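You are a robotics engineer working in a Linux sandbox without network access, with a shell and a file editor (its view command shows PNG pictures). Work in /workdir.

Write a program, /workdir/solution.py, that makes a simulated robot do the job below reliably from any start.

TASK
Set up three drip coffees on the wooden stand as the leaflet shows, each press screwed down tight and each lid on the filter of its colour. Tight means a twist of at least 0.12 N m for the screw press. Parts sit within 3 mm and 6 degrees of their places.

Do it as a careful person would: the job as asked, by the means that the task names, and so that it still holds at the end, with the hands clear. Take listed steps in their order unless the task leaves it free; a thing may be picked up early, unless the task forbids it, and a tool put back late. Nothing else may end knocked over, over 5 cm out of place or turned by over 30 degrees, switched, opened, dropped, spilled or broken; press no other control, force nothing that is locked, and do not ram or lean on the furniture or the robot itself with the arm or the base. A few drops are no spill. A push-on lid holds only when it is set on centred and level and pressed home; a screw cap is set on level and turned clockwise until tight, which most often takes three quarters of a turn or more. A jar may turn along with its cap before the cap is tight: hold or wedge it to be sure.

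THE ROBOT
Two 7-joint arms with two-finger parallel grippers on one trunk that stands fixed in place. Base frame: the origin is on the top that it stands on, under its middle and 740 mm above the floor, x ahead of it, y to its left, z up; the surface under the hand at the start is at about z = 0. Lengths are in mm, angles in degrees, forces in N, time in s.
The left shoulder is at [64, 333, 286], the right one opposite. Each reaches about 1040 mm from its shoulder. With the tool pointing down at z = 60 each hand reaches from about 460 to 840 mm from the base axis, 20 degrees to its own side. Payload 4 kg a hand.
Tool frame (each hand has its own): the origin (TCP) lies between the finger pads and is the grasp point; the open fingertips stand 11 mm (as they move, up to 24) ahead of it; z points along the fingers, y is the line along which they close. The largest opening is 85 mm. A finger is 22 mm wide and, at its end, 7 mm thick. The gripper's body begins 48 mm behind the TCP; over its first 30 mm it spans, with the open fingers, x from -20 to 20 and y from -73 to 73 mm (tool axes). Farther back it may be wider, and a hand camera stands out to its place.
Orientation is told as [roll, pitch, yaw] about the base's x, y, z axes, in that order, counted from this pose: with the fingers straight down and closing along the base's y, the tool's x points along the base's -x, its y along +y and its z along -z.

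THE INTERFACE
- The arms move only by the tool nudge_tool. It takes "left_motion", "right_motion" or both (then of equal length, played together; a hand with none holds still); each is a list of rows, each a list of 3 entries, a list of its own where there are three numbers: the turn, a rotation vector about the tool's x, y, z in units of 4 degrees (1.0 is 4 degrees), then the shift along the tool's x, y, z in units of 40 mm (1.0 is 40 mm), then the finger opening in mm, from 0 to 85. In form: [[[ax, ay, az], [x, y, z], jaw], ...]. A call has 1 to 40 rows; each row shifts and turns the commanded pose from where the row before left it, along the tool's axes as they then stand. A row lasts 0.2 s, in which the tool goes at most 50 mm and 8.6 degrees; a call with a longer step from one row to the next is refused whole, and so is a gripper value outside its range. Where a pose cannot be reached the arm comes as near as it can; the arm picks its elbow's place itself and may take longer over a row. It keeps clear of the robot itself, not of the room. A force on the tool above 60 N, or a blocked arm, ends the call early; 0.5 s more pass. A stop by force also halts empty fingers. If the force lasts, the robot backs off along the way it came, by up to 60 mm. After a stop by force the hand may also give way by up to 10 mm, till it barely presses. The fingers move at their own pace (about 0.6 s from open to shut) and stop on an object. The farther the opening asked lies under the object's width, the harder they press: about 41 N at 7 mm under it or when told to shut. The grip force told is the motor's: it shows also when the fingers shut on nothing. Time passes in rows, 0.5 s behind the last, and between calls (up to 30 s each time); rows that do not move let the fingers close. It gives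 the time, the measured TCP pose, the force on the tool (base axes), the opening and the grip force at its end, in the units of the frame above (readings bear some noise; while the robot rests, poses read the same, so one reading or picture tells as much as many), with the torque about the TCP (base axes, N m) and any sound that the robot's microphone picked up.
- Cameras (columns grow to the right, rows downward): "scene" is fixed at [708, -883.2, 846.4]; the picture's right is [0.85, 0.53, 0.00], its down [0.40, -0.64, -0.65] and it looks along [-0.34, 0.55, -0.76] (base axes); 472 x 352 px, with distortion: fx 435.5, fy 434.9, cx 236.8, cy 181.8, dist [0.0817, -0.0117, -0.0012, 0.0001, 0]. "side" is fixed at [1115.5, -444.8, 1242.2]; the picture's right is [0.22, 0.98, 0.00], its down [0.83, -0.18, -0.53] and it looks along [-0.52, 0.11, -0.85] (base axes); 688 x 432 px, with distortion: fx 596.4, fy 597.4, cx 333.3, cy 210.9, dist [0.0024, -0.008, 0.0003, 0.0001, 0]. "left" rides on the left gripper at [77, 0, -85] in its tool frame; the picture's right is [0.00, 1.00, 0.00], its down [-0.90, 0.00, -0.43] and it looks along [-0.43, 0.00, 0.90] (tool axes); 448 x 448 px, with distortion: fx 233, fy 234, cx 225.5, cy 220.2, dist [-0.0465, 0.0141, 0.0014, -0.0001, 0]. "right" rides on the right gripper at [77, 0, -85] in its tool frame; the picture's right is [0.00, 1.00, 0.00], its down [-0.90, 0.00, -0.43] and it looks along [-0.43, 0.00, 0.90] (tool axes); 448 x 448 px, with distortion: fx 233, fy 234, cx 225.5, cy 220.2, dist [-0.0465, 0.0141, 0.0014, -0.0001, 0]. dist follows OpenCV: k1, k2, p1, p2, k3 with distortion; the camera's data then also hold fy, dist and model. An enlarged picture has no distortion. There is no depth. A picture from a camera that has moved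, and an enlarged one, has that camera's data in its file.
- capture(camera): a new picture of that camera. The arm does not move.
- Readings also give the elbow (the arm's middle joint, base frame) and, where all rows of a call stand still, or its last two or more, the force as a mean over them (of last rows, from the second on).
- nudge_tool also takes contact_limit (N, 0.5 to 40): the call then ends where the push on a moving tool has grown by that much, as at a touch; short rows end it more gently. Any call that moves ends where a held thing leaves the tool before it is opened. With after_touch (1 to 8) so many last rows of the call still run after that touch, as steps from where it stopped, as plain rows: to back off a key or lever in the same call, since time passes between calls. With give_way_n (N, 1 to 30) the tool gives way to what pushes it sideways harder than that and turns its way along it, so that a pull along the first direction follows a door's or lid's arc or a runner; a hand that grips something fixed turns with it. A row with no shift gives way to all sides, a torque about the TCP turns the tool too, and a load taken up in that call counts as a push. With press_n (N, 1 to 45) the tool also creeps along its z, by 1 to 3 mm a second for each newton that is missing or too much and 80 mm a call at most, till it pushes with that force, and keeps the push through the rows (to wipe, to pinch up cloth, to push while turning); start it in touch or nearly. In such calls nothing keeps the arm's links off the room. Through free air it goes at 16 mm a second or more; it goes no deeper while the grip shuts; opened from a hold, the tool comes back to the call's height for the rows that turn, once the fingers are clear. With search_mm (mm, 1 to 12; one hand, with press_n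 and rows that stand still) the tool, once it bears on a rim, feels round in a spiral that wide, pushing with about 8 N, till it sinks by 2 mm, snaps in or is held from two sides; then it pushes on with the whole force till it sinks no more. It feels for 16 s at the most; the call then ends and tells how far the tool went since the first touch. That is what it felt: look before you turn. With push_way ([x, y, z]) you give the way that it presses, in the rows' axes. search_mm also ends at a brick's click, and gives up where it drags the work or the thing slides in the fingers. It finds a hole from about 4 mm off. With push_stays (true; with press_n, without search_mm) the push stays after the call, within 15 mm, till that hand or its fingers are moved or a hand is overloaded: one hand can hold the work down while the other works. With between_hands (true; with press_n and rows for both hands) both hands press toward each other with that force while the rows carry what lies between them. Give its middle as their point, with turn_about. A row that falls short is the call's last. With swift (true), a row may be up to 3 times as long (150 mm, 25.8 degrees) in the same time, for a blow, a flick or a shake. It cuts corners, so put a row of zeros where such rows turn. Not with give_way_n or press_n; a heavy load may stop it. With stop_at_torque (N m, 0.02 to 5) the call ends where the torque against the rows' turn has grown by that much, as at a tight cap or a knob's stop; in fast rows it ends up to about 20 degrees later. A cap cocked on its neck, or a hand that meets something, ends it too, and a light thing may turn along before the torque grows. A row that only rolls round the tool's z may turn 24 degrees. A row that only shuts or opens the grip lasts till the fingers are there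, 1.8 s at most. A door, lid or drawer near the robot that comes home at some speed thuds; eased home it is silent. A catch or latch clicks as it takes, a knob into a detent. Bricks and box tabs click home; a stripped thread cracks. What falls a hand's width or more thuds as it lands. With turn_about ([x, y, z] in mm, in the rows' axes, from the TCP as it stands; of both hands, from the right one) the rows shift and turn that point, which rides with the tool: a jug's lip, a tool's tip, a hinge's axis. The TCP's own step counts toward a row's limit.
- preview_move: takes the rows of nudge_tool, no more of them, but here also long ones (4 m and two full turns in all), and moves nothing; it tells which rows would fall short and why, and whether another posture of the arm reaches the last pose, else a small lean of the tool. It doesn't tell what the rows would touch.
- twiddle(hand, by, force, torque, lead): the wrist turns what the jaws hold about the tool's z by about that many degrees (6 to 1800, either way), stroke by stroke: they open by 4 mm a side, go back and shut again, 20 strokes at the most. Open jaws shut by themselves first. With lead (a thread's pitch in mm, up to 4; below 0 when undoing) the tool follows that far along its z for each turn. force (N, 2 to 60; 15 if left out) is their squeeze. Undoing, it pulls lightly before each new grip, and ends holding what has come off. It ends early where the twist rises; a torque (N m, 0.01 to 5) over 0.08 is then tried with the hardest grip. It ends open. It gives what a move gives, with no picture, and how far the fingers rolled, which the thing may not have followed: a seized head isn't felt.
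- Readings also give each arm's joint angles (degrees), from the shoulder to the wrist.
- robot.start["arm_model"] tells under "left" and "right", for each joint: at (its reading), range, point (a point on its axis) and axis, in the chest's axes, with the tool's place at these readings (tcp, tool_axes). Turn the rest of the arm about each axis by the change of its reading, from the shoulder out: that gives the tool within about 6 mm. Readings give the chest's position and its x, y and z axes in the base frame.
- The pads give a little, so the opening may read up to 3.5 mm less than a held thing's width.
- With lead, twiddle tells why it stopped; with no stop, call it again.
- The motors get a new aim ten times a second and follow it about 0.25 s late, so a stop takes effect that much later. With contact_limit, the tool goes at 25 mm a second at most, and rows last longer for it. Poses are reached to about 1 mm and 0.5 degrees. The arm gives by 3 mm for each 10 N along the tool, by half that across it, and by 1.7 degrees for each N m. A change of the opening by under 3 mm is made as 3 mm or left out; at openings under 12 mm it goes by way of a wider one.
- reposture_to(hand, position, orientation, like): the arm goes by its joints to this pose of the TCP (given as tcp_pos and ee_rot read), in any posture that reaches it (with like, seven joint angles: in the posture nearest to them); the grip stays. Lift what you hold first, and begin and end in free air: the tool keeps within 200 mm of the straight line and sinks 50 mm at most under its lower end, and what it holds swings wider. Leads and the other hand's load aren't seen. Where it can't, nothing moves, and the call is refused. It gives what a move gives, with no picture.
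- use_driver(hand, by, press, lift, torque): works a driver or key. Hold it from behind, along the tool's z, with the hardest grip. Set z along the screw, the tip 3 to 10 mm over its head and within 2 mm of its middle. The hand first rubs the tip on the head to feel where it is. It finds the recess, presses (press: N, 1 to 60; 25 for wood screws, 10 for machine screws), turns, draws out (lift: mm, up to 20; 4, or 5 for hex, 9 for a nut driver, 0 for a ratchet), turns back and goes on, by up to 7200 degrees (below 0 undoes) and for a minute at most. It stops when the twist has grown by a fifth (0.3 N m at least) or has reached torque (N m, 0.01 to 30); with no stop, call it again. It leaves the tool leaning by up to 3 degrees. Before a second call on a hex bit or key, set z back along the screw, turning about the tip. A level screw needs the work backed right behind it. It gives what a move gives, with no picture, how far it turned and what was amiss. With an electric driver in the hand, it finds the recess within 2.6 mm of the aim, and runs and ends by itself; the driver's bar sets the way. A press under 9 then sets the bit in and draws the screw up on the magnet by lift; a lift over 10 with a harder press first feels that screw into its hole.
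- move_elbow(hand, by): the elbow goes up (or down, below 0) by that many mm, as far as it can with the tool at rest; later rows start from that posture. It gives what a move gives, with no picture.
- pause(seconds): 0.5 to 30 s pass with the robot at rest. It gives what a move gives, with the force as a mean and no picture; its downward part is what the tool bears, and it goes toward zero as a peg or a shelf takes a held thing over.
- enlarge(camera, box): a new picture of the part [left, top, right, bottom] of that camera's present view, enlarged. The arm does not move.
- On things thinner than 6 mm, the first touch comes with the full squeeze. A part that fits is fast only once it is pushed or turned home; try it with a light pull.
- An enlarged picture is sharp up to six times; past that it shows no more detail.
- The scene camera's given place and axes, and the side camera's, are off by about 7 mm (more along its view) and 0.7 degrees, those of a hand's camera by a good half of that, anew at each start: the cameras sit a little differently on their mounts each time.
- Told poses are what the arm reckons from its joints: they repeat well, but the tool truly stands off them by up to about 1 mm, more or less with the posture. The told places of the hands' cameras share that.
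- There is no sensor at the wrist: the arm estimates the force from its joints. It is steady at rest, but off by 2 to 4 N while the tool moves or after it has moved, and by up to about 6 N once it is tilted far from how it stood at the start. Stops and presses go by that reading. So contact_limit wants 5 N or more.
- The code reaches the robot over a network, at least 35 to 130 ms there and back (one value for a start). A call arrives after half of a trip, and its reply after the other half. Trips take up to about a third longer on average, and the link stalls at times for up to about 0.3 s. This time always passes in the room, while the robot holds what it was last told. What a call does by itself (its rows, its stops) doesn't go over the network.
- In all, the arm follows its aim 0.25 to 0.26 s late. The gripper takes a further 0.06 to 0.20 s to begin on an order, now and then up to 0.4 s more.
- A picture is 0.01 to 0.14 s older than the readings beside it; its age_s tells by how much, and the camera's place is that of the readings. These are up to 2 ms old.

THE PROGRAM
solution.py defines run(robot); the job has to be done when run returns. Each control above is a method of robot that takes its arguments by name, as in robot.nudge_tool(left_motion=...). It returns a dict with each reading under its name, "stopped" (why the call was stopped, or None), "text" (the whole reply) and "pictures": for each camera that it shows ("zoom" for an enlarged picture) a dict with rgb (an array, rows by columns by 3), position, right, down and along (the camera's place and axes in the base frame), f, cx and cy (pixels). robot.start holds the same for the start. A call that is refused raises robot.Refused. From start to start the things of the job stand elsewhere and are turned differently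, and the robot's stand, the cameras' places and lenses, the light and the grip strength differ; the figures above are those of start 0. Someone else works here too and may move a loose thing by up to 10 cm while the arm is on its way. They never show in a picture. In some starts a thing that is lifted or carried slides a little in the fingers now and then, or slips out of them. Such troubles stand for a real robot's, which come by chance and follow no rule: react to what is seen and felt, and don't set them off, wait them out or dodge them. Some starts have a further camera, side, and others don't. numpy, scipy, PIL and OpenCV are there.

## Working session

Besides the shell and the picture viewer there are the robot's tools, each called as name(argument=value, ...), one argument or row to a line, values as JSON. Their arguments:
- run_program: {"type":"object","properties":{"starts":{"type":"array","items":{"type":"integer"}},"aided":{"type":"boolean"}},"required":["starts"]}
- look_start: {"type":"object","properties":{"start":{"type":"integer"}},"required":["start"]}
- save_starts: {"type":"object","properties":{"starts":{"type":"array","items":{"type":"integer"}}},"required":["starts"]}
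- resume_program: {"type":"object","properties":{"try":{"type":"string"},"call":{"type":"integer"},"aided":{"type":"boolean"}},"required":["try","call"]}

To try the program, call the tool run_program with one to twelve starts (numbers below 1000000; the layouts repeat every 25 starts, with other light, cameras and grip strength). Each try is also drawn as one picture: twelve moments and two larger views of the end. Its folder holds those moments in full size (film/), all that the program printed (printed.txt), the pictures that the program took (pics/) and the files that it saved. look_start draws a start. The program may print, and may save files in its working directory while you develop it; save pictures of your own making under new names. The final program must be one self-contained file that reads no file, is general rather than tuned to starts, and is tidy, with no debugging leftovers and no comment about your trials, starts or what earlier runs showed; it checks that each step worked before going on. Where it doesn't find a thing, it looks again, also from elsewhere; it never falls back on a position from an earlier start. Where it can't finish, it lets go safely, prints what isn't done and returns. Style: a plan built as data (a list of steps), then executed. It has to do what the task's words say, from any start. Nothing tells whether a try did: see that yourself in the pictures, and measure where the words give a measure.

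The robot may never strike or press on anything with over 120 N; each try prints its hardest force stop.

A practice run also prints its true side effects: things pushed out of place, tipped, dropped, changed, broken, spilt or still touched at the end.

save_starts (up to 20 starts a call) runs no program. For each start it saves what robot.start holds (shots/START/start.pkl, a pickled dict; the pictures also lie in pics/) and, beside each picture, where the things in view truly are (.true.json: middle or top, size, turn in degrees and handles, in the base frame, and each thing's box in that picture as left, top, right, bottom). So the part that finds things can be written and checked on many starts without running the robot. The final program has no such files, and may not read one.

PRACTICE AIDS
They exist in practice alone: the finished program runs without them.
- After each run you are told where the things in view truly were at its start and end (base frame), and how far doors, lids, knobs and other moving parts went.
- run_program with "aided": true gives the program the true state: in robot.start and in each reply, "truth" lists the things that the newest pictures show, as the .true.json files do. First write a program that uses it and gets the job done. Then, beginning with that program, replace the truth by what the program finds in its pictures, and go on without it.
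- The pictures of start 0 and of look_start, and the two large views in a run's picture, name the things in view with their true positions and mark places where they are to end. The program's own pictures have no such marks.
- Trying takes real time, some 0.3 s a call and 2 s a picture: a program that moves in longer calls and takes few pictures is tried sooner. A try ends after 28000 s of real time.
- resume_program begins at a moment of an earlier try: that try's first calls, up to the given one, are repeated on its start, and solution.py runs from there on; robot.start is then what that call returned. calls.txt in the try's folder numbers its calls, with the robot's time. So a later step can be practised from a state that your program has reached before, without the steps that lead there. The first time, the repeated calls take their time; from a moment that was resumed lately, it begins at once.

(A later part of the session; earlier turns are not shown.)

```bash
cd /workdir && sed -n 1,470p src/p4_job.py
```

```text
# ------------------------------------------------------------------ the room

class Room:
    """What is known of the things on the table."""

    def __init__(self):
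        self.stand = self.leaflet = self.wall = None
        self.things = []
        self.spots = []     # where parts have been seen, so surely over the table

    def distances(self, points, spare=()):
        """How far some points are from all but the spared things."""
        solids = np.reshape([solid for thing in self.things if thing not in spare for solid in thing.solids], (-1, 5))
        local, radii, halves = points[:, None] - solids[:, :3], solids[:, 3], solids[:, 4] / 2
        outside = np.maximum([norm(local[..., :2], axis=2) - radii, abs(local[..., 2] - halves) - halves], 0)
        gaps = [norm(outside, axis=0).min(axis=1, initial=np.inf)]
        if self.stand is not None:
            gaps.append(norm(np.maximum(abs(apply(inv(self.stand), points)) - [*STAND_HALF, STAND_TOP], 0), axis=1))
        if self.leaflet is not None:
            x, y, z = apply(inv(self.leaflet), points).T
            before = (z * LEAFLET_RUN - y * LEAFLET_TOP) / np.hypot(LEAFLET_RUN, LEAFLET_TOP)
            gaps += [np.max([abs(x) - LEAFLET_HALF, z - LEAFLET_TOP, before], axis=0) - 10, self.wall - y]
        return np.min(gaps, axis=0)

    def clearance(self, balls, spare=()):
        """The least gap between some balls and the table or all but the spared things."""
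        return (np.minimum(self.distances(balls[:, :3], spare), balls[:, 2]) - balls[:, 3]).min()

    def is_taken(self, pose):
        """Whether the stand, the leaflet or a known thing is at this place of the table."""
        if self.stand is not None and np.all(abs((inv(self.stand) @ pose)[:2, 3]) < STAND_HALF):
            return True
        if self.leaflet is not None:
            x, y = (inv(self.leaflet) @ pose)[:2, 3]
            if y > LEAFLET_DEPTH or y > 0 and abs(x) < LEAFLET_HALF:
                return True
        return any(apart(thing.pose, pose) < 35 for thing in self.things)

    def bodies(self, *spare):
        return [thing.body for thing in self.things if thing not in spare]

    def around(self, thing):
        """A thing with all that is under, in and on it."""
        return [near for near in self.things if apart(near.pose, thing.pose) < 20]

    def loose(self, kind, colour):
        return [thing for thing in self.things if (thing.kind, thing.colour, thing.placed) == (kind, colour, False)]

    def add(self, thing):
        if thing.colour:
            self.things = [old for old in self.things if old not in self.loose(thing.kind, thing.colour)]
        self.things.append(thing)
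        self.spots.append(thing.pose[:3, 3] * [1, 1, 0])


def gap_between(balls, others):
    return (norm(balls[:, None, :3] - others[:, :3], axis=2) - balls[:, 3:] - others[:, 3]).min()


# ------------------------------------------------------------------ grips and seats

@dataclass(frozen=True)
class Grip:
    """A grip from above."""
    width: float
    opening: float      # on the way to and from the part
    height: float       # at which the fingers cross the part's axis
    bite: float         # how far the fingertips reach past that
    turns: tuple        # of the hand, from the part's x axis

    def fits(self, width):
        return abs(width - self.width) < 3.5

    @property
    def shut(self):
        """The opening that gives the full force, yet does not bat at a part that falls out."""
        return self.width - 10 if self.width > 25 else 0

    def reach(self, lean):
        """The bite of leaning fingers, whose corners go no lower than upright ones."""
        return (self.bite - 11 * np.sin(lean)) / np.cos(lean)

    def hold(self, pitch):
        """The tool's pose in the frame of the part, before any turn."""
        ahead = self.reach(np.radians(abs(pitch))) - tip_ahead(self.width)
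        return tool_pose((0, 0, self.height), 0, pitch) @ frame((0, 0, ahead))


@dataclass(frozen=True)
class SideGrip(Grip):
    """A grip across a part that has fallen over."""
    pitches: tuple      # of the fingers, from the part's axis

    def fits(self, width):
        return -3.5 < width - self.width < 16       # a filter's ear may lie under a finger

    def reach(self, lean):
        return self.bite


ANY_TURN = tuple(range(0, 360, 15))
GRIPS = {
    "glass": [Grip(65.3, OPEN, 80.0, 26.0, ANY_TURN)],
    "filter": [Grip(59.6, OPEN, 47.0, 21.0, tuple(turn for turn in ANY_TURN if abs(wrap(turn, 180)) <= 30))],
    "press": [Grip(6.8, 20.0, 39.5, 7.5, (0, 180)), Grip(21.8, 30.0, 39.5, 7.5, (90, 270))],
    "lid": [Grip(15.6, 36.0, 28.5, 6.5, ANY_TURN)],
}
FROM_ABOVE = (0, 12, -12, 180, 168, 192)
SIDE_GRIPS = {
    "glass": [SideGrip(62.5, 78.0, 55.0, 14.0, FROM_ABOVE, range(35, 116, 10))],
    "filter": [SideGrip(58.5, OPEN, 25.0, 10.0, FROM_ABOVE, range(45, 76, 10)),
               SideGrip(58.5, OPEN, 31.0, 10.0, FROM_ABOVE, range(85, 106, 10)),
               SideGrip(56.0, 63.0, 2.0, 4.0, ANY_TURN[::3], (180,))],
    "press": [SideGrip(51.0, 65.0, 1.5, 11.0, FROM_ABOVE, range(55, 146, 10))],
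    "lid": [SideGrip(63.5, 77.0, 7.0, 10.0, FROM_ABOVE, range(75, 166, 10))],
}
SETTLING_TILTS = {"glass": (0, 10), "filter": (0, 15, 30), "press": (25, 40), "lid": (25, 40)}
PITCHES = (0, 8, -8, 15, -15, 22, 29)
HOVER = 45.0


@dataclass(frozen=True)
class Seat:
    below: str          # what a part goes on or into
    height: float       # of the part's foot over the table
    depth: float        # of the part's foot under the mouth that takes it


SEATS = {"glass": Seat("stand", 10.2, 11.8), "filter": Seat("glass", 89.0, 6.0),
         "press": Seat("filter", 116.0, 33.0), "lid": Seat("filter", 143.0, 6.0)}
THREAD_TURNS, THREAD_LENGTH = 6, 6.6
LIGHT_PUSH, FIRM_PUSH, HARDEST_PUSH = 10.0, 35.0, 44.0
TIGHT = 0.12


@dataclass
class Load:
    """A part in the fingers, or one that is to be taken."""
    thing: Thing
    grip: Grip
    hold: np.ndarray    # the tool in the frame of the part
    turn: float         # of the hand, from the part's x axis
    troubles: int = 0

    @property
    def grasp(self):
        return self.thing.pose @ frame(yaw=self.turn) @ self.hold

    @property
    def balls(self):
        shape = KINDS[self.thing.kind]
        rims = [ring(shape.radius - 10, level, count=12)[:, :3] for level in (10, shape.height / 2, shape.height - 10)]
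        return moved_balls(inv(self.hold), np.c_[np.vstack(rims), np.full(36, 12.0)])


# ------------------------------------------------------------------ the job

VIEWPOINTS = (      # hand, bearing, radius, height, twist, pitch
    ("left", -45, 300, 360, 0, 15), ("left", -62, 470, 340, 0, 10), ("right", 30, 380, 340, 0, 10),
    ("right", -15, 470, 340, 0, 15), ("right", 15, 560, 340, 0, 18), ("right", -35, 300, 360, 0, 15),
    ("left", -28, 470, 340, 0, 10), ("right", 70, 330, 340, 0, 0), ("left", -85, 330, 340, 0, 0),
    ("left", -20, 600, 340, 0, 10), ("right", -40, 520, 340, 0, 5), ("right", 0, 660, 300, 0, 10),
    ("right", 45, 560, 340, 0, 10), ("right", 0, 280, 300, 0, -10), ("left", -45, 280, 300, 0, -10))

WAY_HEIGHTS = (0, 130, 165, 200, 240, 290, 340, 400, 470)
NO_WAY = -np.inf


class Job:
    def __init__(self, robot):
        readings = dict(robot.start)
        self.arms = {name: Arm(robot, name, readings) for name in ("right", "left")}
        self.room = Room()
        self.colours = None
        self.stacks = [{} for _ in HOLLOWS]
        self.first_views = [arm.view(arm.lens) for arm in self.arms.values()]
        self.looked_at, self.grasps = [], []    # what was tried before, so that the next try differs

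    # getting about

    def other(self, arm):
        return next(one for one in self.arms.values() if one is not arm)

    def gap(self, arm, pose, spare=(), opening=OPEN, load=None, beside=None, strain=1.0):
        """How clear the arm is at a pose, with the other arm at rest or beside it; NO_WAY if out of reach."""
        if arm.posture(pose)[2] > strain + 0.005:
            return NO_WAY
        other = self.other(arm)
        hand = moved_balls(pose, np.vstack([hand_balls(opening), load.balls]) if load else hand_balls(opening))
        balls = np.vstack([hand, arm.links(pose)])
        robot = np.vstack([MAST, other.balls(other.rests[0] if beside is None else beside)])
        return min(self.room.clearance(balls, spare), gap_between(balls, robot) - 10, gap_between(hand, arm.column()) - 10)

    def gap_now(self, arm, pose):
        opening = arm.load.grip.width if arm.load else arm.jaw
        return self.gap(arm, pose, (), opening, arm.load, self.other(arm).pose, max(1.0, arm.posture(arm.pose)[2]))

    def find_way(self, arm, goal):
        """The first way to a pose that is clear, or None."""
        start = arm.pose
        ways = [line(start, goal)] if apart(start, goal) < 200 and norm(turn_between(start, goal)) < 45 else []
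        lowest = 340 if self.room.leaflet is None else 0 if arm.load else 130
        ways += [arm.sweep(goal, height, pull) for height in WAY_HEIGHTS if height >= lowest for pull in (0, 120, -120, 240)]
        at_ends = max(min(self.gap_now(arm, start), self.gap_now(arm, goal)) - 3, -10)
        for need, path in itertools.product(sorted({min(at_ends, gap) for gap in (20, 12, 4)}, reverse=True), ways):
            if all(self.gap_now(arm, pose) >= need for pose in path) and arm.can_follow(path):
                return path
        return None

    def travel(self, arm, *goals):
        """Takes an arm to the first of these poses that a clear way leads to."""
        arm.lift_elbow()
        path = next(filter(None, (self.find_way(arm, goal) for goal in goals)), None)
        if path is None:
            raise Trouble(f"the {arm.name} arm finds no clear way")
        arm.move(*path)

    def park(self, arm):
        if norm(arm.pose[:3, 3] - arm.rests[0][:3, 3]) > 10:
            self.travel(arm, *arm.rests)

    def visit(self, arm, poses):
        """Takes an arm to the first of these poses that is clear, with the other arm out of the way."""
        self.park(self.other(arm))
        poses = sorted(poses, key=lambda pose: -min(self.gap_now(arm, pose), 12))
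        self.travel(arm, *(pose for pose in poses[:4] if self.gap_now(arm, pose) > 3))

    def hover_over(self, arm, place, twist=0):
        self.visit(arm, (arm.over(place + rise * UP, twist + turn) for rise in (0, 50) for turn in (0, 45, -45, 90, -90)))

    def camera_over(self, place, twist=0):
        """Takes the camera of a hand that has room straight over the TCP's level at a place; gives that arm."""
        options = [(arm, arm.over(place, twist + turn) @ frame((-arm.mount[0, 3], 0, 0)))
                   for turn in (0, 45, -45, 90, -90) for arm in self.arms.values()]
        arm, pose = max(options, key=lambda option: min(self.gap(*option), 20))
        arm.jaw = OPEN
        self.visit(arm, [pose])
        return arm

    # looking

    def missing(self):
        """The kinds and colours of the parts whose place is not known."""
        things = self.room.things + [arm.load.thing for arm in self.arms.values() if arm.load]
        names = [(thing.kind, thing.colour) for thing in things]
        return ([(kind, "") for kind in PALE_KINDS if names.count((kind, "")) < len(HOLLOWS)]
                + [name for name in itertools.product(KINDS, COLOURS) if name[0] not in PALE_KINDS and name not in names])

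    def look_round(self, arm, view):
        """Notes new things in a whole picture, and forgets those that have left."""
        for thing in [thing for thing in self.room.things if not thing.placed]:
            points = apply(thing.pose, ring(18, KINDS[thing.kind].rings[0][1], count=24)[:, :3])
            if view.shows(points).all() and view.look_up("table", points).mean() > 0.85:
                self.room.things.remove(thing)
        for spot in spot_things(view):
            if not self.room.is_taken(spot.pose) and view.shows(spot.pose[:3, 3]):
                thing = identify(arm.zoom(hull(*spot.body, 14)), spot)
                if thing and not self.room.is_taken(thing.pose):
                    self.room.add(thing)

    def measure(self, arm, thing, reach, slack=STANDING, depth=4):
        """A thing's pose from an enlarged picture; it has to be within reach of where it is expected."""
        view = arm.zoom(hull(*thing.body, reach + 4))
        hiders = [body for body in self.room.bodies(thing) if apart(body[0], thing.pose) > 20]
        if arm.load:
            hiders.append((arm.pose @ inv(arm.load.hold), KINDS[arm.load.thing.kind].radius + 3, 30))
        if thing.astray_on_stand:
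            pose = find_seated(view, thing.kind, thing.pose)
        else:
            steps = span(reach, 1)
            pose = find_part(view, thing.kind, grid_of_poses(thing.pose, steps, steps, span(depth, 2)), slack, hiders)
        if pose is None:
            raise Missing(f"the {thing} is not where it was", thing)
        return view, pose

    def tour(self, *places):
        """Yields arms with whole pictures, from over these places and then from all round the table."""
        for place, twist in itertools.product(places, (70, -70)):
            with suppress(Trouble):
                arm = self.camera_over(place * [1, 1, 0] + 280 * UP, twist)
                yield arm, arm.look()
        for name, *values in VIEWPOINTS:
            arm = self.arms[name]
            arm.jaw = OPEN
            with suppress(Trouble):
                self.visit(arm, [arm.from_polar(*values)])
                yield arm, arm.look()

    def survey(self):
        """Looks over the table till the stand, the leaflet and all parts are known."""
        room, views = self.room, list(self.first_views)
        for arm, view in self.tour():
            views.append(view)
            if room.stand is None and len(views) > 3:
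                room.stand = find_stand(views)
            if self.colours is None:
                self.read_leaflet(views)
            self.look_round(arm, view)
            if room.stand is not None and self.colours and not self.missing():
                return
        if room.stand is None or self.colours is None:
            raise Trouble("the stand or the leaflet is not to be seen")

    def search(self, *places):
        """Looks for the parts that have gone astray, standing or fallen, first near these places."""
        examined = []
        for count, (arm, view) in enumerate(self.tour(*places)):
            self.look_round(arm, view)
            for kind, colour in self.missing():
                for patch in spot_patches(view, kind, colour):
                    point = apply(patch, [(0, 0, LIES[kind][0].middle)])
                    known = self.room.is_taken(patch) or any(behind(view, point, *body) for body in self.room.bodies())
                    if not known and (kind, colour) in self.missing() and all(apart(patch, old) > 30 for old in examined):
                        examined.append(patch)
                        with suppress(Trouble):
                            self.examine(kind, colour, patch)
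            if count == 1:
                self.search_stand()
            if not self.missing():
                return

    def examine(self, kind, colour, place):
        """Looks from straight above whether a part lies on its side near a place."""
        arm = self.camera_over(place[:3, 3] + 170 * UP)
        pose = find_fallen(arm.zoom(hull(place, 85, 40)), kind, colour, place)
        if pose is None:
            self.look_round(arm, arm.look())
        else:
            self.room.add(Thing(kind, colour, pose))

    def search_stand(self):
        """Looks whether a lost part has landed in one of the places on the stand."""
        for (kind, colour), (slot, stack) in itertools.product(self.missing(), enumerate(self.stacks)):
            if kind not in stack and SEATS[kind].below in ("stand", *stack) and (kind, colour) in self.missing():
                thing = Thing(kind, colour, self.seat_of(kind, slot))
                with suppress(Trouble):
                    arm = self.camera_over(thing.pose[:3, 3] + (KINDS[kind].height + 100) * UP)
                    thing.pose = self.measure(arm, thing, 6)[1]
                    self.room.add(thing)

    def read_leaflet(self, views):
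        leaflet = find_leaflet(views)
        if leaflet is None:
            return
        self.colours, self.room.leaflet = read_colour_order(views, leaflet), leaflet
        self.room.wall = max(LEAFLET_DEPTH + 30, *(apply(inv(leaflet), arm.shoulder)[1] + 90 for arm in self.arms.values()))
        for arm in self.arms.values():
            first, *farther = map(arm.resting, REST_BEARINGS[arm.name])
            clear = itertools.takewhile(lambda pose: self.room.clearance(arm.balls(pose)[8:]) > 25, farther)
            arm.rests = [first, *clear][::-1]

    def calibrate(self, name):
        """Finds how a hand camera sits on its mount, from views of one part from several sides."""
        arm = self.arms[name]

        def poses_over(thing):
            top = thing.pose[:3, 3] + (KINDS[thing.kind].height + 50) * UP
            poses = [arm.over(top, -100), arm.over(top + 110 * UP), arm.over(top + 40 * UP) @ frame((-85, 0, 0)),
                     arm.over(top), arm.over(top, 100)]
            clear = ([shifted(pose, rise * UP) for rise in (0, 30, 60)] for pose in poses)
            return [next((pose for pose in column if self.gap(arm, pose) > 15), None) for column in clear]

        things = [thing for thing in self.room.things if thing.colour and not thing.placed]
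        things.sort(key=lambda thing: (self.looked_at.count(thing), thing.kind != "filter",
                                       abs(norm((thing.pose[:3, 3] - arm.shoulder)[:2]) - 400)))
        thing = next((thing for thing in things if all(pose is not None for pose in poses_over(thing))), None)
        if thing is None:
            raise Trouble(f"the {name} camera has no part to look at")
        self.looked_at.append(thing)
        sightings = []
        for pose in poses_over(thing):
            self.visit(arm, [pose])
            view, seen = self.measure(arm, thing, 15, np.array([20, 20, 10, 1.5, 1.5, 0.01]), 12)
            seen = seen @ frame(yaw=yaw_of(thing.pose) - yaw_of(seen))
            edges = visible_edges(view, KINDS[thing.kind].edges, seen, [(seen, *KINDS[thing.kind].core)])
            sightings.append((view, find_edges(view, edges, seen, 0.6)))
        correction, left_over = solve_mounting(sightings, thing.pose)
        if left_over > 0.45:
            raise Trouble(f"the {name} camera's views do not agree")
        arm.mount = arm.mount @ correction

    def measure_stand(self):
        """Measures the stand from above; what stands on it has moved with it."""
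        room, views = self.room, []
        arm = self.arms["left" if self.arms["right"].load else "right"]
        for height in (240, 320, 380):
            self.hover_over(arm, room.stand[:3, 3] + height * UP)
            views.append(arm.look())
            for guess in (room.stand, find_stand(views)):
                pose = None if guess is None else fit_stand(views[-1], guess, room.bodies())
                if pose is not None:
                    pose = same_way(pose, room.stand)
                    for thing in (thing for thing in room.things if thing.placed):
                        thing.pose = pose @ inv(room.stand) @ thing.pose
                    room.stand = pose
                    return
        raise Trouble("the stand is not where it was")

    def find_front(self):
        """Turns the stand's frame so that the label lies on the side of -y."""
        self.measure_stand()
        for turn in (0, 180):
            stand = same_way(self.room.stand, self.room.leaflet) @ frame(yaw=turn)
            if self.shows_label(self.arms["right"], stand):
                self.room.stand = stand
                return
        raise Trouble("the stand's label is not to be seen")

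    def shows_label(self, arm, stand):
        x, z = np.meshgrid(span(45, 1.5), span(5, 2.5) + STAND_TOP / 2)
        face = apply(stand, np.c_[x.ravel(), np.full(x.size, -STAND_HALF[1] - 1), z.ravel()])
        poses = (stand @ tool_pose((along, -STAND_HALF[1] - out, 200), 90 + turn)
                 for turn in (0, 40, -40, 80, -80) for out in (60, 90) for along in (0, 60, -60))
        poses = [pose for pose in poses if self.gap(arm, pose) > 15]
        for pose in poses[::len(poses) // 3 + 1]:
            self.visit(arm, [pose])
            view = arm.zoom(face)
            shown = view.shows(face) & ~np.any([behind(view, face, *body) for body in self.room.bodies()], axis=0)
            if shown.mean() > 0.4:
                return view.look_up("pale", face[shown]).mean() > 0.35
        return False

    # moving parts

    def seat_of(self, kind, slot):
        below = self.stacks[slot].get(SEATS[kind].below)
        return level(below.pose if below else self.room.stand @ frame((HOLLOWS[slot], 0, 0)), SEATS[kind].height)

    def ease(self, arm, pose, load, spare, rise):
        """How well a hand gets down to a grasp and up again; NO_WAY if it does not."""
        strain = arm.posture(pose)[2]
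        if strain > 1 or tilt_of(pose @ FINGERS_DOWN) > 75:
            return NO_WAY
        poses = pose, shifted(pose, rise * UP), arm.raised(pose, 120)
        gap = min(self.gap(arm, there, spare, load.grip.opening) for there in poses)
        return min(gap, 25) - 40 * strain ** 3 - abs(arm.polar(pose)[3]) / 20 if gap > 3 else NO_WAY

    def best_delivery(self, arm, load, slot):
        """The ease and the yaw of the best way to set a part in its place."""
        kind = load.thing.kind
        seat, spare = self.seat_of(kind, slot)[:3, 3], [load.thing, *self.stacks[slot].values()]
        return max((self.ease(arm, frame(seat, yaw) @ load.hold, load, spare, SEATS[kind].depth + 30), yaw)
                   for yaw in ANY_TURN)

    def tried_before(self, arm, grasp):
        """The cost of a grasp that is like earlier ones which came to nothing."""
        return sum(8 + 20 * (norm(turn_between(old, grasp)) < 40) for hand, old in self.grasps
                   if hand is arm and apart(old, grasp) < 20)

    def choose(self, things, slot):
        """The best hand, part and grasp for a place on the stand."""
        options = []
        for pitch in PITCHES:
            for arm, grip in itertools.product(self.arms.values(), GRIPS[things[0].kind]):
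                hold = grip.hold(pitch)
                delivery, _ = self.best_delivery(arm, Load(things[0], grip, hold, 0), slot)
                for thing, turn in itertools.product(things, grip.turns):
                    load = Load(thing, grip, hold, turn)
                    ease = delivery + self.ease(arm, load.grasp, load, self.room.around(thing), HOVER)
                    if ease > NO_WAY:
                        cost = 1.5 * abs(pitch) + 8 * (arm.name == "left") + 15 * GRIPS[thing.kind].index(grip)
                        cost += self.tried_before(arm, load.grasp) - 99 * thing.astray_on_stand
                        options.append((ease - cost, arm, load))
            if options and max(option[0] for option in options) > 30 - 1.5 * abs(pitch):
                break
        if not options:
            raise Trouble(f"no hand gets at the {things[0]}")
        _, arm, load = max(options, key=lambda option: option[0])
        self.grasps.append((arm, load.grasp))
```

```bash
cd /workdir && sed -n 470,900p src/p4_job.py
```

```text
        self.grasps.append((arm, load.grasp))
        return arm, load

    def take(self, arm, load):
        """Looks at a part from ever closer, grips it and lifts it."""
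        thing = load.thing
        arm.jaw = OPEN
        self.visit(arm, [arm.raised(load.grasp, rise) for rise in (120, 170, 80)])
        self.look_round(arm, arm.look())
        for reach, opening in ((12, OPEN), (4, load.grip.opening)):
            pose = same_way(self.measure(arm, thing, reach)[1], thing.pose)
            thing.pose = level(pose, thing.pose[2, 3]) if tilt_of(pose) < 3 else pose
            if thing not in self.room.things or self.ease(arm, load.grasp, load, self.room.around(thing), HOVER) == NO_WAY:
                raise Trouble(f"the {thing} needs another grasp")
            arm.jaw = opening
            self.travel(arm, shifted(load.grasp, HOVER * UP))
        self.lift(arm, load)

    def lift(self, arm, load):
        """Sinks to a grasp from above it, grips the part and lifts it."""
        thing = load.thing
        if arm.feel(load.grasp, 5):
            raise Missing(f"the fingers met something on their way to the {thing}", thing)
        if not load.grip.fits(arm.set_jaw(load.grip.shut)):
            arm.set_jaw(load.grip.opening)
            raise Missing(f"the fingers did not get the {thing}", thing)
        self.room.things.remove(thing)
        arm.load = load
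        arm.move(shifted(arm.aim, HOVER * UP))

    def free_places(self, thing):
        """Roomy places for a fallen part, near its own; they lie between those where parts have been."""
        here, spots = thing.body[0][:3, 3], np.array(self.room.spots)
        places, free = np.vstack([here, *(spots[:, None] + spots) / 2]), []
        room = np.minimum(self.room.distances(places, [thing]), norm(places, axis=1) - 80)
        for k in (0, *np.argsort(norm(places - here, axis=1) / 15 - np.minimum(room, 110))):
            if room[k] > 55 and all(norm(places[k] - place) > 70 for place in free):
                free.append(places[k])
        return free[:9]

    def landings(self, thing):
        """Yields merits and poses for a fallen part: on its foot or, less good, lying where it is easy to take."""
        kind = thing.kind
        lie, grip = LIES[kind][0], SIDE_GRIPS[kind][0]
        again = Load(thing, grip, grip.hold(45 - lie.tilt), 0)
        for place, yaw in itertools.product(self.free_places(thing), range(0, 360, 30)):
            for tilt in SETTLING_TILTS[kind]:
                yield -tilt / 5, frame(place + 28 * np.sin(np.radians(tilt)) * UP, yaw, tilt)
            grasp = frame(place, yaw) @ lying(kind, lie.tilt, lie.middle) @ again.hold
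            ease = max(self.ease(arm, grasp, again, [thing], HOVER) for arm in self.arms.values())
            if ease > NO_WAY:
                yield ease - 60, frame(place, yaw) @ lying(kind, min(tilt_of(thing.pose), lie.tilt + 25), lie.middle)

    def side_grasps(self, arm, thing):
        """Yields the merits and loads of the grasps by which a hand gets at a fallen part."""
        for grip in SIDE_GRIPS[thing.kind]:
            for turn, pitch in itertools.product(grip.turns, grip.pitches):
                half = frame(yaw=180 * round(turn / 180))
                load = Load(thing, grip, half @ grip.hold(-pitch * half[0, 0]), wrap(turn, 180))
                ease = self.ease(arm, load.grasp, load, [thing], HOVER)
                if ease > NO_WAY:
                    yield ease - abs(load.turn) / 2 - self.tried_before(arm, load.grasp), load

    def choose_side_grasp(self, thing):
        """The best hand and grasp for a fallen part, and the hand's poses for setting it down, the best first."""
        landings, options = list(self.landings(thing)), []
        for arm in self.arms.values():
            for (taking, load), (merit, pose) in itertools.product(self.side_grasps(arm, thing), landings):
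                end = pose @ load.hold
                ease = self.ease(arm, shifted(end, 12 * UP), load, [thing], HOVER)
                if ease > NO_WAY:
                    way = apart(load.grasp, end) / 30 + norm(turn_between(load.grasp, end)) / 8
                    options.append((taking + merit + ease - way, arm, load, end))
        if not options:
            raise Trouble(f"no hand gets at the fallen {thing}")
        options.sort(key=lambda option: -option[0])
        _, arm, load, _ = options[0]
        self.grasps.append((arm, load.grasp))
        return arm, load, [option[3] for option in options if option[2] is load]

    def stand_up(self, thing):
        """Takes a fallen part across its axis, turns it in the air and sets it on its foot."""
        arm, load, ends = self.choose_side_grasp(thing)
        arm.jaw = load.grip.opening
        self.visit(arm, [shifted(load.grasp, (HOVER + rise) * UP) for rise in (20, 50, 80)])
        self.lift(arm, load)
        self.travel(arm, *(shifted(pose, 35 * UP) for pose in ends[:8]))
        arm.feel(shifted(arm.aim, -43 * UP), 3)
        pose = arm.pose @ inv(load.hold)
        thing.pose = pose if tilt_of(pose) > 60 else level(pose, 0)
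        self.let_go(arm)
        if thing.fallen:
            raise Missing(f"the {thing} had to be laid down elsewhere first", thing)

    def measure_load(self, arm):
        """Looks at how the part sits in the fingers; gives its pose."""
        load, kind = arm.load, arm.load.thing.kind
        pose = arm.pose @ inv(load.hold)
        pose = find_held(arm.zoom(hull(pose, *load.thing.body[1:], 10)), kind, pose, load.turn)
        if pose is None:
            raise Trouble(f"the {load.thing} does not show in the fingers")
        load.hold = inv(pose) @ arm.pose
        return pose

    def measure_seat(self, arm, slot, yaw):
        """Looks past the held part at what it is to go on."""
        load, kind = arm.load, arm.load.thing.kind
        seat = self.seat_of(kind, slot)
        mouth = seat[:3, 3] + (SEATS[kind].depth + load.hold[2, 3]) * UP
        self.visit(arm, (tool_pose(mouth + rise * UP, yaw + turn) @ frame((-88, 0, 0))
                         for turn in (0, 30, -30, 60, -60, 90, -90)[load.troubles:] for rise in (25, 60, 100)))
        below = self.stacks[slot].get(SEATS[kind].below)
        if below:
            below.pose = level(self.measure(arm, below, 10)[1], below.pose[2, 3])
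            return self.seat_of(kind, slot)
        hollow = level(seat, 0)
        view = arm.zoom(hull(hollow, HOLLOW_RADIUS, STAND_TOP, 12))
        hiders = [*self.room.bodies(), (arm.pose @ inv(load.hold), *load.thing.body[1:])]
        edges = visible_edges(view, ring(HOLLOW_RADIUS, STAND_TOP), hollow, hiders)
        rough = best_match(view, edges, grid_of_poses(hollow, span(6, 0.5), span(6, 0.5)), 0.5)
        hollow, agreement = fit_edges(view, edges, rough, RESTING)
        if agreement < 0.4:
            raise Missing("the hollow is not where it was", None)
        return level(hollow, SEATS[kind].height)

    def let_go(self, arm):
        """Opens the fingers and lifts the hand clear."""
        load, arm.load = arm.load, None
        self.room.things.append(load.thing)
        arm.set_jaw(load.grip.opening)
        arm.move(shifted(arm.aim, HOVER * UP))
        arm.set_jaw(OPEN)

    def deliver(self, arm, slot):
        load, thing = arm.load, arm.load.thing
        ease, yaw = self.best_delivery(arm, load, slot)
        if ease == NO_WAY:
            raise Trouble(f"the {thing} cannot be brought to its place")
        seat = frame(self.measure_seat(arm, slot, yaw)[:3, 3], yaw)
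        depth = SEATS[thing.kind].depth
        self.travel(arm, shifted(seat @ load.hold, (depth + 25) * UP))
        self.measure_load(arm)
        arm.settle(shifted(seat @ load.hold, (depth + 6) * UP))
        arm.feel(shifted(seat @ load.hold, -0.8 * UP), 2)
        lowest = seat[2, 3] + 1.8
        if (arm.pose @ inv(load.hold))[2, 3] > lowest and self.measure_load(arm)[2, 3] > lowest:
            raise Trouble(f"the {thing} caught on its way in")
        thing.pose = level(arm.pose @ inv(load.hold), seat[2, 3])
        self.let_go(arm)
        self.check_seated(arm, thing, seat)
        thing.placed = True
        self.stacks[slot][thing.kind] = thing
        self.grasps.clear()

    def check_seated(self, arm, thing, seat):
        """Looks at a part that has been set down, from up to three sides."""
        for twist in (70, -70, None):
            pose = find_seated(arm.zoom(hull(*thing.body, 10)), thing.kind, thing.pose)
            if pose is not None and abs(pose[2, 3] - seat[2, 3]) < 2.0 and tilt_of(pose) < 3.5:
                thing.pose = level(pose, seat[2, 3])
                return
            if twist:
                self.hover_over(arm, seat[:3, 3] + (KINDS[thing.kind].height + 80) * UP, twist)
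        if pose is None:
            raise Missing(f"the {thing} is not where it was set down", thing)
        thing.pose = pose
        raise Trouble(f"the {thing} does not sit right")

    def measure_press(self, view, pose):
        pose = find_press(view, pose, 8)
        if pose is None:
            raise Trouble("the press does not show in its filter")
        return pose

    def set_in_place(self, kind, slot):
        """Brings a part to its place on the stand."""
        colour = "" if kind in PALE_KINDS else self.colours[slot]
        arm = next((arm for arm in self.arms.values() if arm.load), None)
        if arm is None or (arm.load.thing.kind, arm.load.thing.colour) != (kind, colour):
            self.put_back()
            things = self.room.loose(kind, colour)
            if not things:
                raise Trouble(f"no loose {kind} is to be seen")
            if all(thing.fallen for thing in things):
                self.stand_up(things[0])
            arm, load = self.choose([thing for thing in things if not thing.fallen], slot)
            self.take(arm, load)
        self.deliver(arm, slot)

    def screw_down(self, slot):
        """Screws a press down, makes sure of its twist, and leaves the filter's ears along the stand."""
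        press, cup = self.stacks[slot]["press"], self.stacks[slot]["filter"]
        top = cup.pose[:3, 3] + 80 * UP
        arm = max(self.arms.values(), key=lambda arm: 10 * (arm.name == "right") + min(
            25, *(self.gap(arm, arm.over(top, twist), self.room.around(cup), 20) for twist in range(-90, 91, 30))))
        self.look_into(arm, cup, press)
        driver = Driver(arm, press, cup)
        self.travel(arm, shifted(driver.grasp(), HOVER * UP))
        try:
            driver.run_down()
            driver.tighten()
            driver.align(yaw_of(self.room.stand))
        finally:
            driver.let_go()
        self.look_into(arm, cup, press)
        if press.pose[2, 3] > SEATS["press"].height - THREAD_LENGTH + 2:
            raise Trouble("the press is not down")
        if abs(wrap(yaw_of(cup.pose) - yaw_of(self.room.stand), 180)) > 4:
            raise Trouble("the filter's ears are not in line")

    def look_into(self, arm, cup, press):
        """Measures a filter and the press in it from above."""
        arm.jaw = OPEN
        self.hover_over(arm, cup.pose[:3, 3] + 140 * UP)
        view, pose = self.measure(arm, cup, 10)
        cup.pose = level(pose, cup.pose[2, 3])
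        press.pose = self.measure_press(view, level(pose, press.pose[2, 3]))

    def clear_hands(self):
        for arm in self.arms.values():
            self.park(arm)

    # after trouble

    def recover(self, trouble):
        """Gets the hands up and clear, and brings what is known up to date."""
        places = []
        for arm in self.arms.values():
            lost = arm.load and not arm.load.grip.fits(arm.set_jaw(arm.jaw))
            if lost:
                arm.set_jaw(arm.load.grip.opening)
                arm.load = None
                places.append(arm.pose[:3, 3])
            if lost or self.gap_now(arm, arm.pose) < 15:
                arm.move(arm.raised(arm.pose, 60))
            if arm.load:
                arm.load.troubles += 1
                if arm.load.troubles > 2 or arm.load.thing.fallen:
                    self.put_back()
        if isinstance(trouble, Missing):
            thing = trouble.args[1]
            if thing is None or thing.placed:
                self.measure_stand()
            else:
                self.room.things = [known for known in self.room.things if known is not thing]
                places.append(thing.pose[:3, 3])
        if self.colours and self.missing() and not any(arm.load for arm in self.arms.values()):
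            self.search(*places)

    def put_back(self):
        """Sets down what a hand still holds where it came from."""
        for arm in self.arms.values():
            if arm.load:
                self.park(self.other(arm))
                self.travel(arm, shifted(arm.load.grasp, HOVER * UP))
                arm.feel(shifted(arm.load.grasp, -2 * UP), 3)
                self.let_go(arm)


class Driver:
    """Turns a press by its tab, stroke by stroke.

    The push on the press holds the filter down on its glass. At the thread's end the filter
    slides round with the press, so the push sets the twist and the thread cannot strip.
    """
    GRIP = GRIPS["press"][0]

    def __init__(self, arm, press, cup):
        self.arm, self.press, self.cup = arm, press, cup
        self.last_yaw = yaw_of(arm.over(cup.pose[:3, 3], -90) @ FINGERS_DOWN)
        self.push, self.gripped = 0.0, False

    def stroke_left(self):
        """How far the tab can be turned till the stroke's end."""
        return (yaw_of(self.press.pose) - self.last_yaw - 5) % 180 + 5

    def grasp(self):
        place = (*self.cup.pose[:2, 3], max(self.press.pose[2, 3], SEATS["press"].height - THREAD_LENGTH))
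        return frame(place, self.last_yaw + self.stroke_left()) @ self.GRIP.hold(0)

    def take_hold(self):
        arm, grasp = self.arm, self.grasp()
        above = shifted(grasp, 20 * UP)
        swing = wrap(yaw_of(grasp @ FINGERS_DOWN) - self.last_yaw - 90) - wrap(yaw_of(arm.aim @ FINGERS_DOWN) - self.last_yaw - 90)
        arm.jaw = self.GRIP.opening
        turned = arm.aim @ frame(yaw=-swing)
        rows = [[[0, 0, -swing / 36], [0, 0, 0], arm.jaw]] * 9 if abs(swing) > 5 else []
        arm.aim = turned if rows else arm.aim
        if arm.play(rows + arm.rows([above]), above) or arm.feel(grasp, 5):
            raise Trouble("the fingers met something on their way to the tab")
        arm.idle_twists.append(arm.twist)
        self.gripped = True
        if not self.GRIP.fits(arm.set_jaw(0)):
            raise Trouble("the fingers did not get the tab")

    def let_go(self):
        if not self.gripped:
            return
        arm = self.arm
        self.ramp(min(self.push, LIGHT_PUSH))
        slack = [[0, 0, 0], [0, 0, -GIVE * self.push / 40], 0]
        self.push, self.gripped, arm.jaw = 0.0, False, self.GRIP.opening
        arm.aim, above = arm.pose, shifted(arm.pose, 20 * UP)
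        arm.play([slack, STILL + [arm.jaw]] + arm.rows([above]), above)
        arm.idle_twists.append(arm.twist)

    def bear(self, angle, push):
        """Turns clockwise under a push and steers back to the filter's axis; gives the twist felt."""
        arm, count = self.arm, int(abs(angle) / 12) + 1
        aside = apply(inv(arm.pose), self.cup.pose[:3, 3]) * [1, 1, 0]
        rows = [[[0, 0, 0], list(aside / 40), 0]] + [STILL + [0]] * (3 if push != self.push else 0)
        self.push = push
        stopped = arm.play(rows + [[[0, 0, angle / count / 4], [0, 0, 0], 0]] * count, arm.pose, press_n=push)
        self.press.pose = arm.pose @ inv(self.GRIP.hold(0))
        if stopped:
            raise Trouble(f"the turn was stopped: {stopped}")
        return arm.twist

    def ramp(self, push):
        """Changes the push bit by bit, since the arm sways with it."""
        for step in np.linspace(self.push, push, int(np.ceil(abs(push - self.push) / 9)) + 1)[1:]:
            self.bear(0, float(step))

    def turn(self, angle, push):
        """Turns by any angle, taking new holds as needed; gives the twist felt at the end."""
        while True:
            room = wrap(yaw_of(self.arm.pose @ FINGERS_DOWN) - self.last_yaw - 90) + 90
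            if not self.gripped or room < min(angle, 5):
                self.let_go()
                self.take_hold()
                continue
            if abs(push - self.push) > LIGHT_PUSH:
                self.ramp(push)
            part = min(angle, room + 2, 90)
            twist, angle = self.bear(part, push), angle - part
            if angle <= 0:
                return twist

    def ears(self):
        """The direction of the filter's ears."""
        poses = grid_of_poses(self.cup.pose, span(5, 1), span(5, 1))
        pose = find_part(self.arm.zoom(hull(*self.cup.body, 6)), "filter", poses, STANDING)
        if pose is None:
            raise Trouble("the filter does not show round the fingers")
        return yaw_of(pose)

    def run_down(self):
        """Turns under a light push till the filter turns along."""
        left = self.press.pose[2, 3] - SEATS["press"].height + THREAD_LENGTH
        self.turn(10 + 90 * max(int(4 * THREAD_TURNS * left / THREAD_LENGTH), 0), LIGHT_PUSH)
        after = self.ears()
        for _ in range(16):
            self.turn(90, LIGHT_PUSH)
            before, after = after, self.ears()
            if abs(wrap(before - after, 180)) > 45:
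                return
        raise Trouble("the press does not take its thread")

    def tighten(self):
        """Turns on under a firm push; one reading of the twist is too rough, so many are averaged."""
        for push in (FIRM_PUSH, HARDEST_PUSH, HARDEST_PUSH):
            self.turn(30, push)
            twist = np.mean([self.turn(7, push) for _ in range(16)]) - np.mean(self.arm.idle_twists[-30:])
            if twist > TIGHT + 0.04:
                return
        if twist < TIGHT:
            raise Trouble(f"the press takes a twist of only {twist:.2f} N m")

    def align(self, yaw):
        """Turns press and filter on together till the ears point this way."""
        self.ramp(5.0)
        self.bear(0, 5.0)
        for _ in range(5):
            off = (self.ears() - yaw + 2) % 180 - 2
            if off < 2:
                return
            self.turn(off - 6 * (off > 20), 5.0)
        raise Trouble("the filter's ears do not come into line")


# ------------------------------------------------------------------ the plan

SLOTS = range(len(HOLLOWS))
PLAN = (        # words, the coffee that it belongs to, action, its arguments
    [("look over the table", None, Job.survey, ())]
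    + [(f"calibrate the {name} camera", None, Job.calibrate, (name,)) for name in ("left", "right")]
    + [("find the stand's front", None, Job.find_front, ())]
    + [(f"set {kind} {slot + 1} in place", slot, Job.set_in_place, (kind, slot))
       for kind in ("glass", "filter") for slot in SLOTS]
    + [step for slot in SLOTS for step in ((f"set press {slot + 1} in place", slot, Job.set_in_place, ("press", slot)),
                                           (f"screw press {slot + 1} tight", slot, Job.screw_down, (slot,)))]
    + [(f"set lid {slot + 1} in place", slot, Job.set_in_place, ("lid", slot)) for slot in SLOTS])
TRIES = 10


def attempt(robot, action, *arguments):
    """Runs an action; gives the trouble that ended it, or None."""
    try:
        action(*arguments)
    except (Trouble, robot.Refused) as trouble:
        return trouble
    return None


def run(robot):
    job, undone, spoilt = Job(robot), [], set()
    for words, slot, action, arguments in PLAN:
        if spoilt & {None, slot}:
            undone.append(words)
            continue
        for _ in range(TRIES):
            trouble = attempt(robot, action, job, *arguments)
            if trouble is None:
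                break
            print(f"{words}: {trouble.args[0]}")
            attempt(robot, job.recover, trouble)
        else:
            attempt(robot, job.put_back)
            undone.append(words)
            spoilt.add(slot)
    attempt(robot, job.clear_hands)
    print("Not done: " + "; ".join(undone) if undone else "All three coffees are set up.")
```

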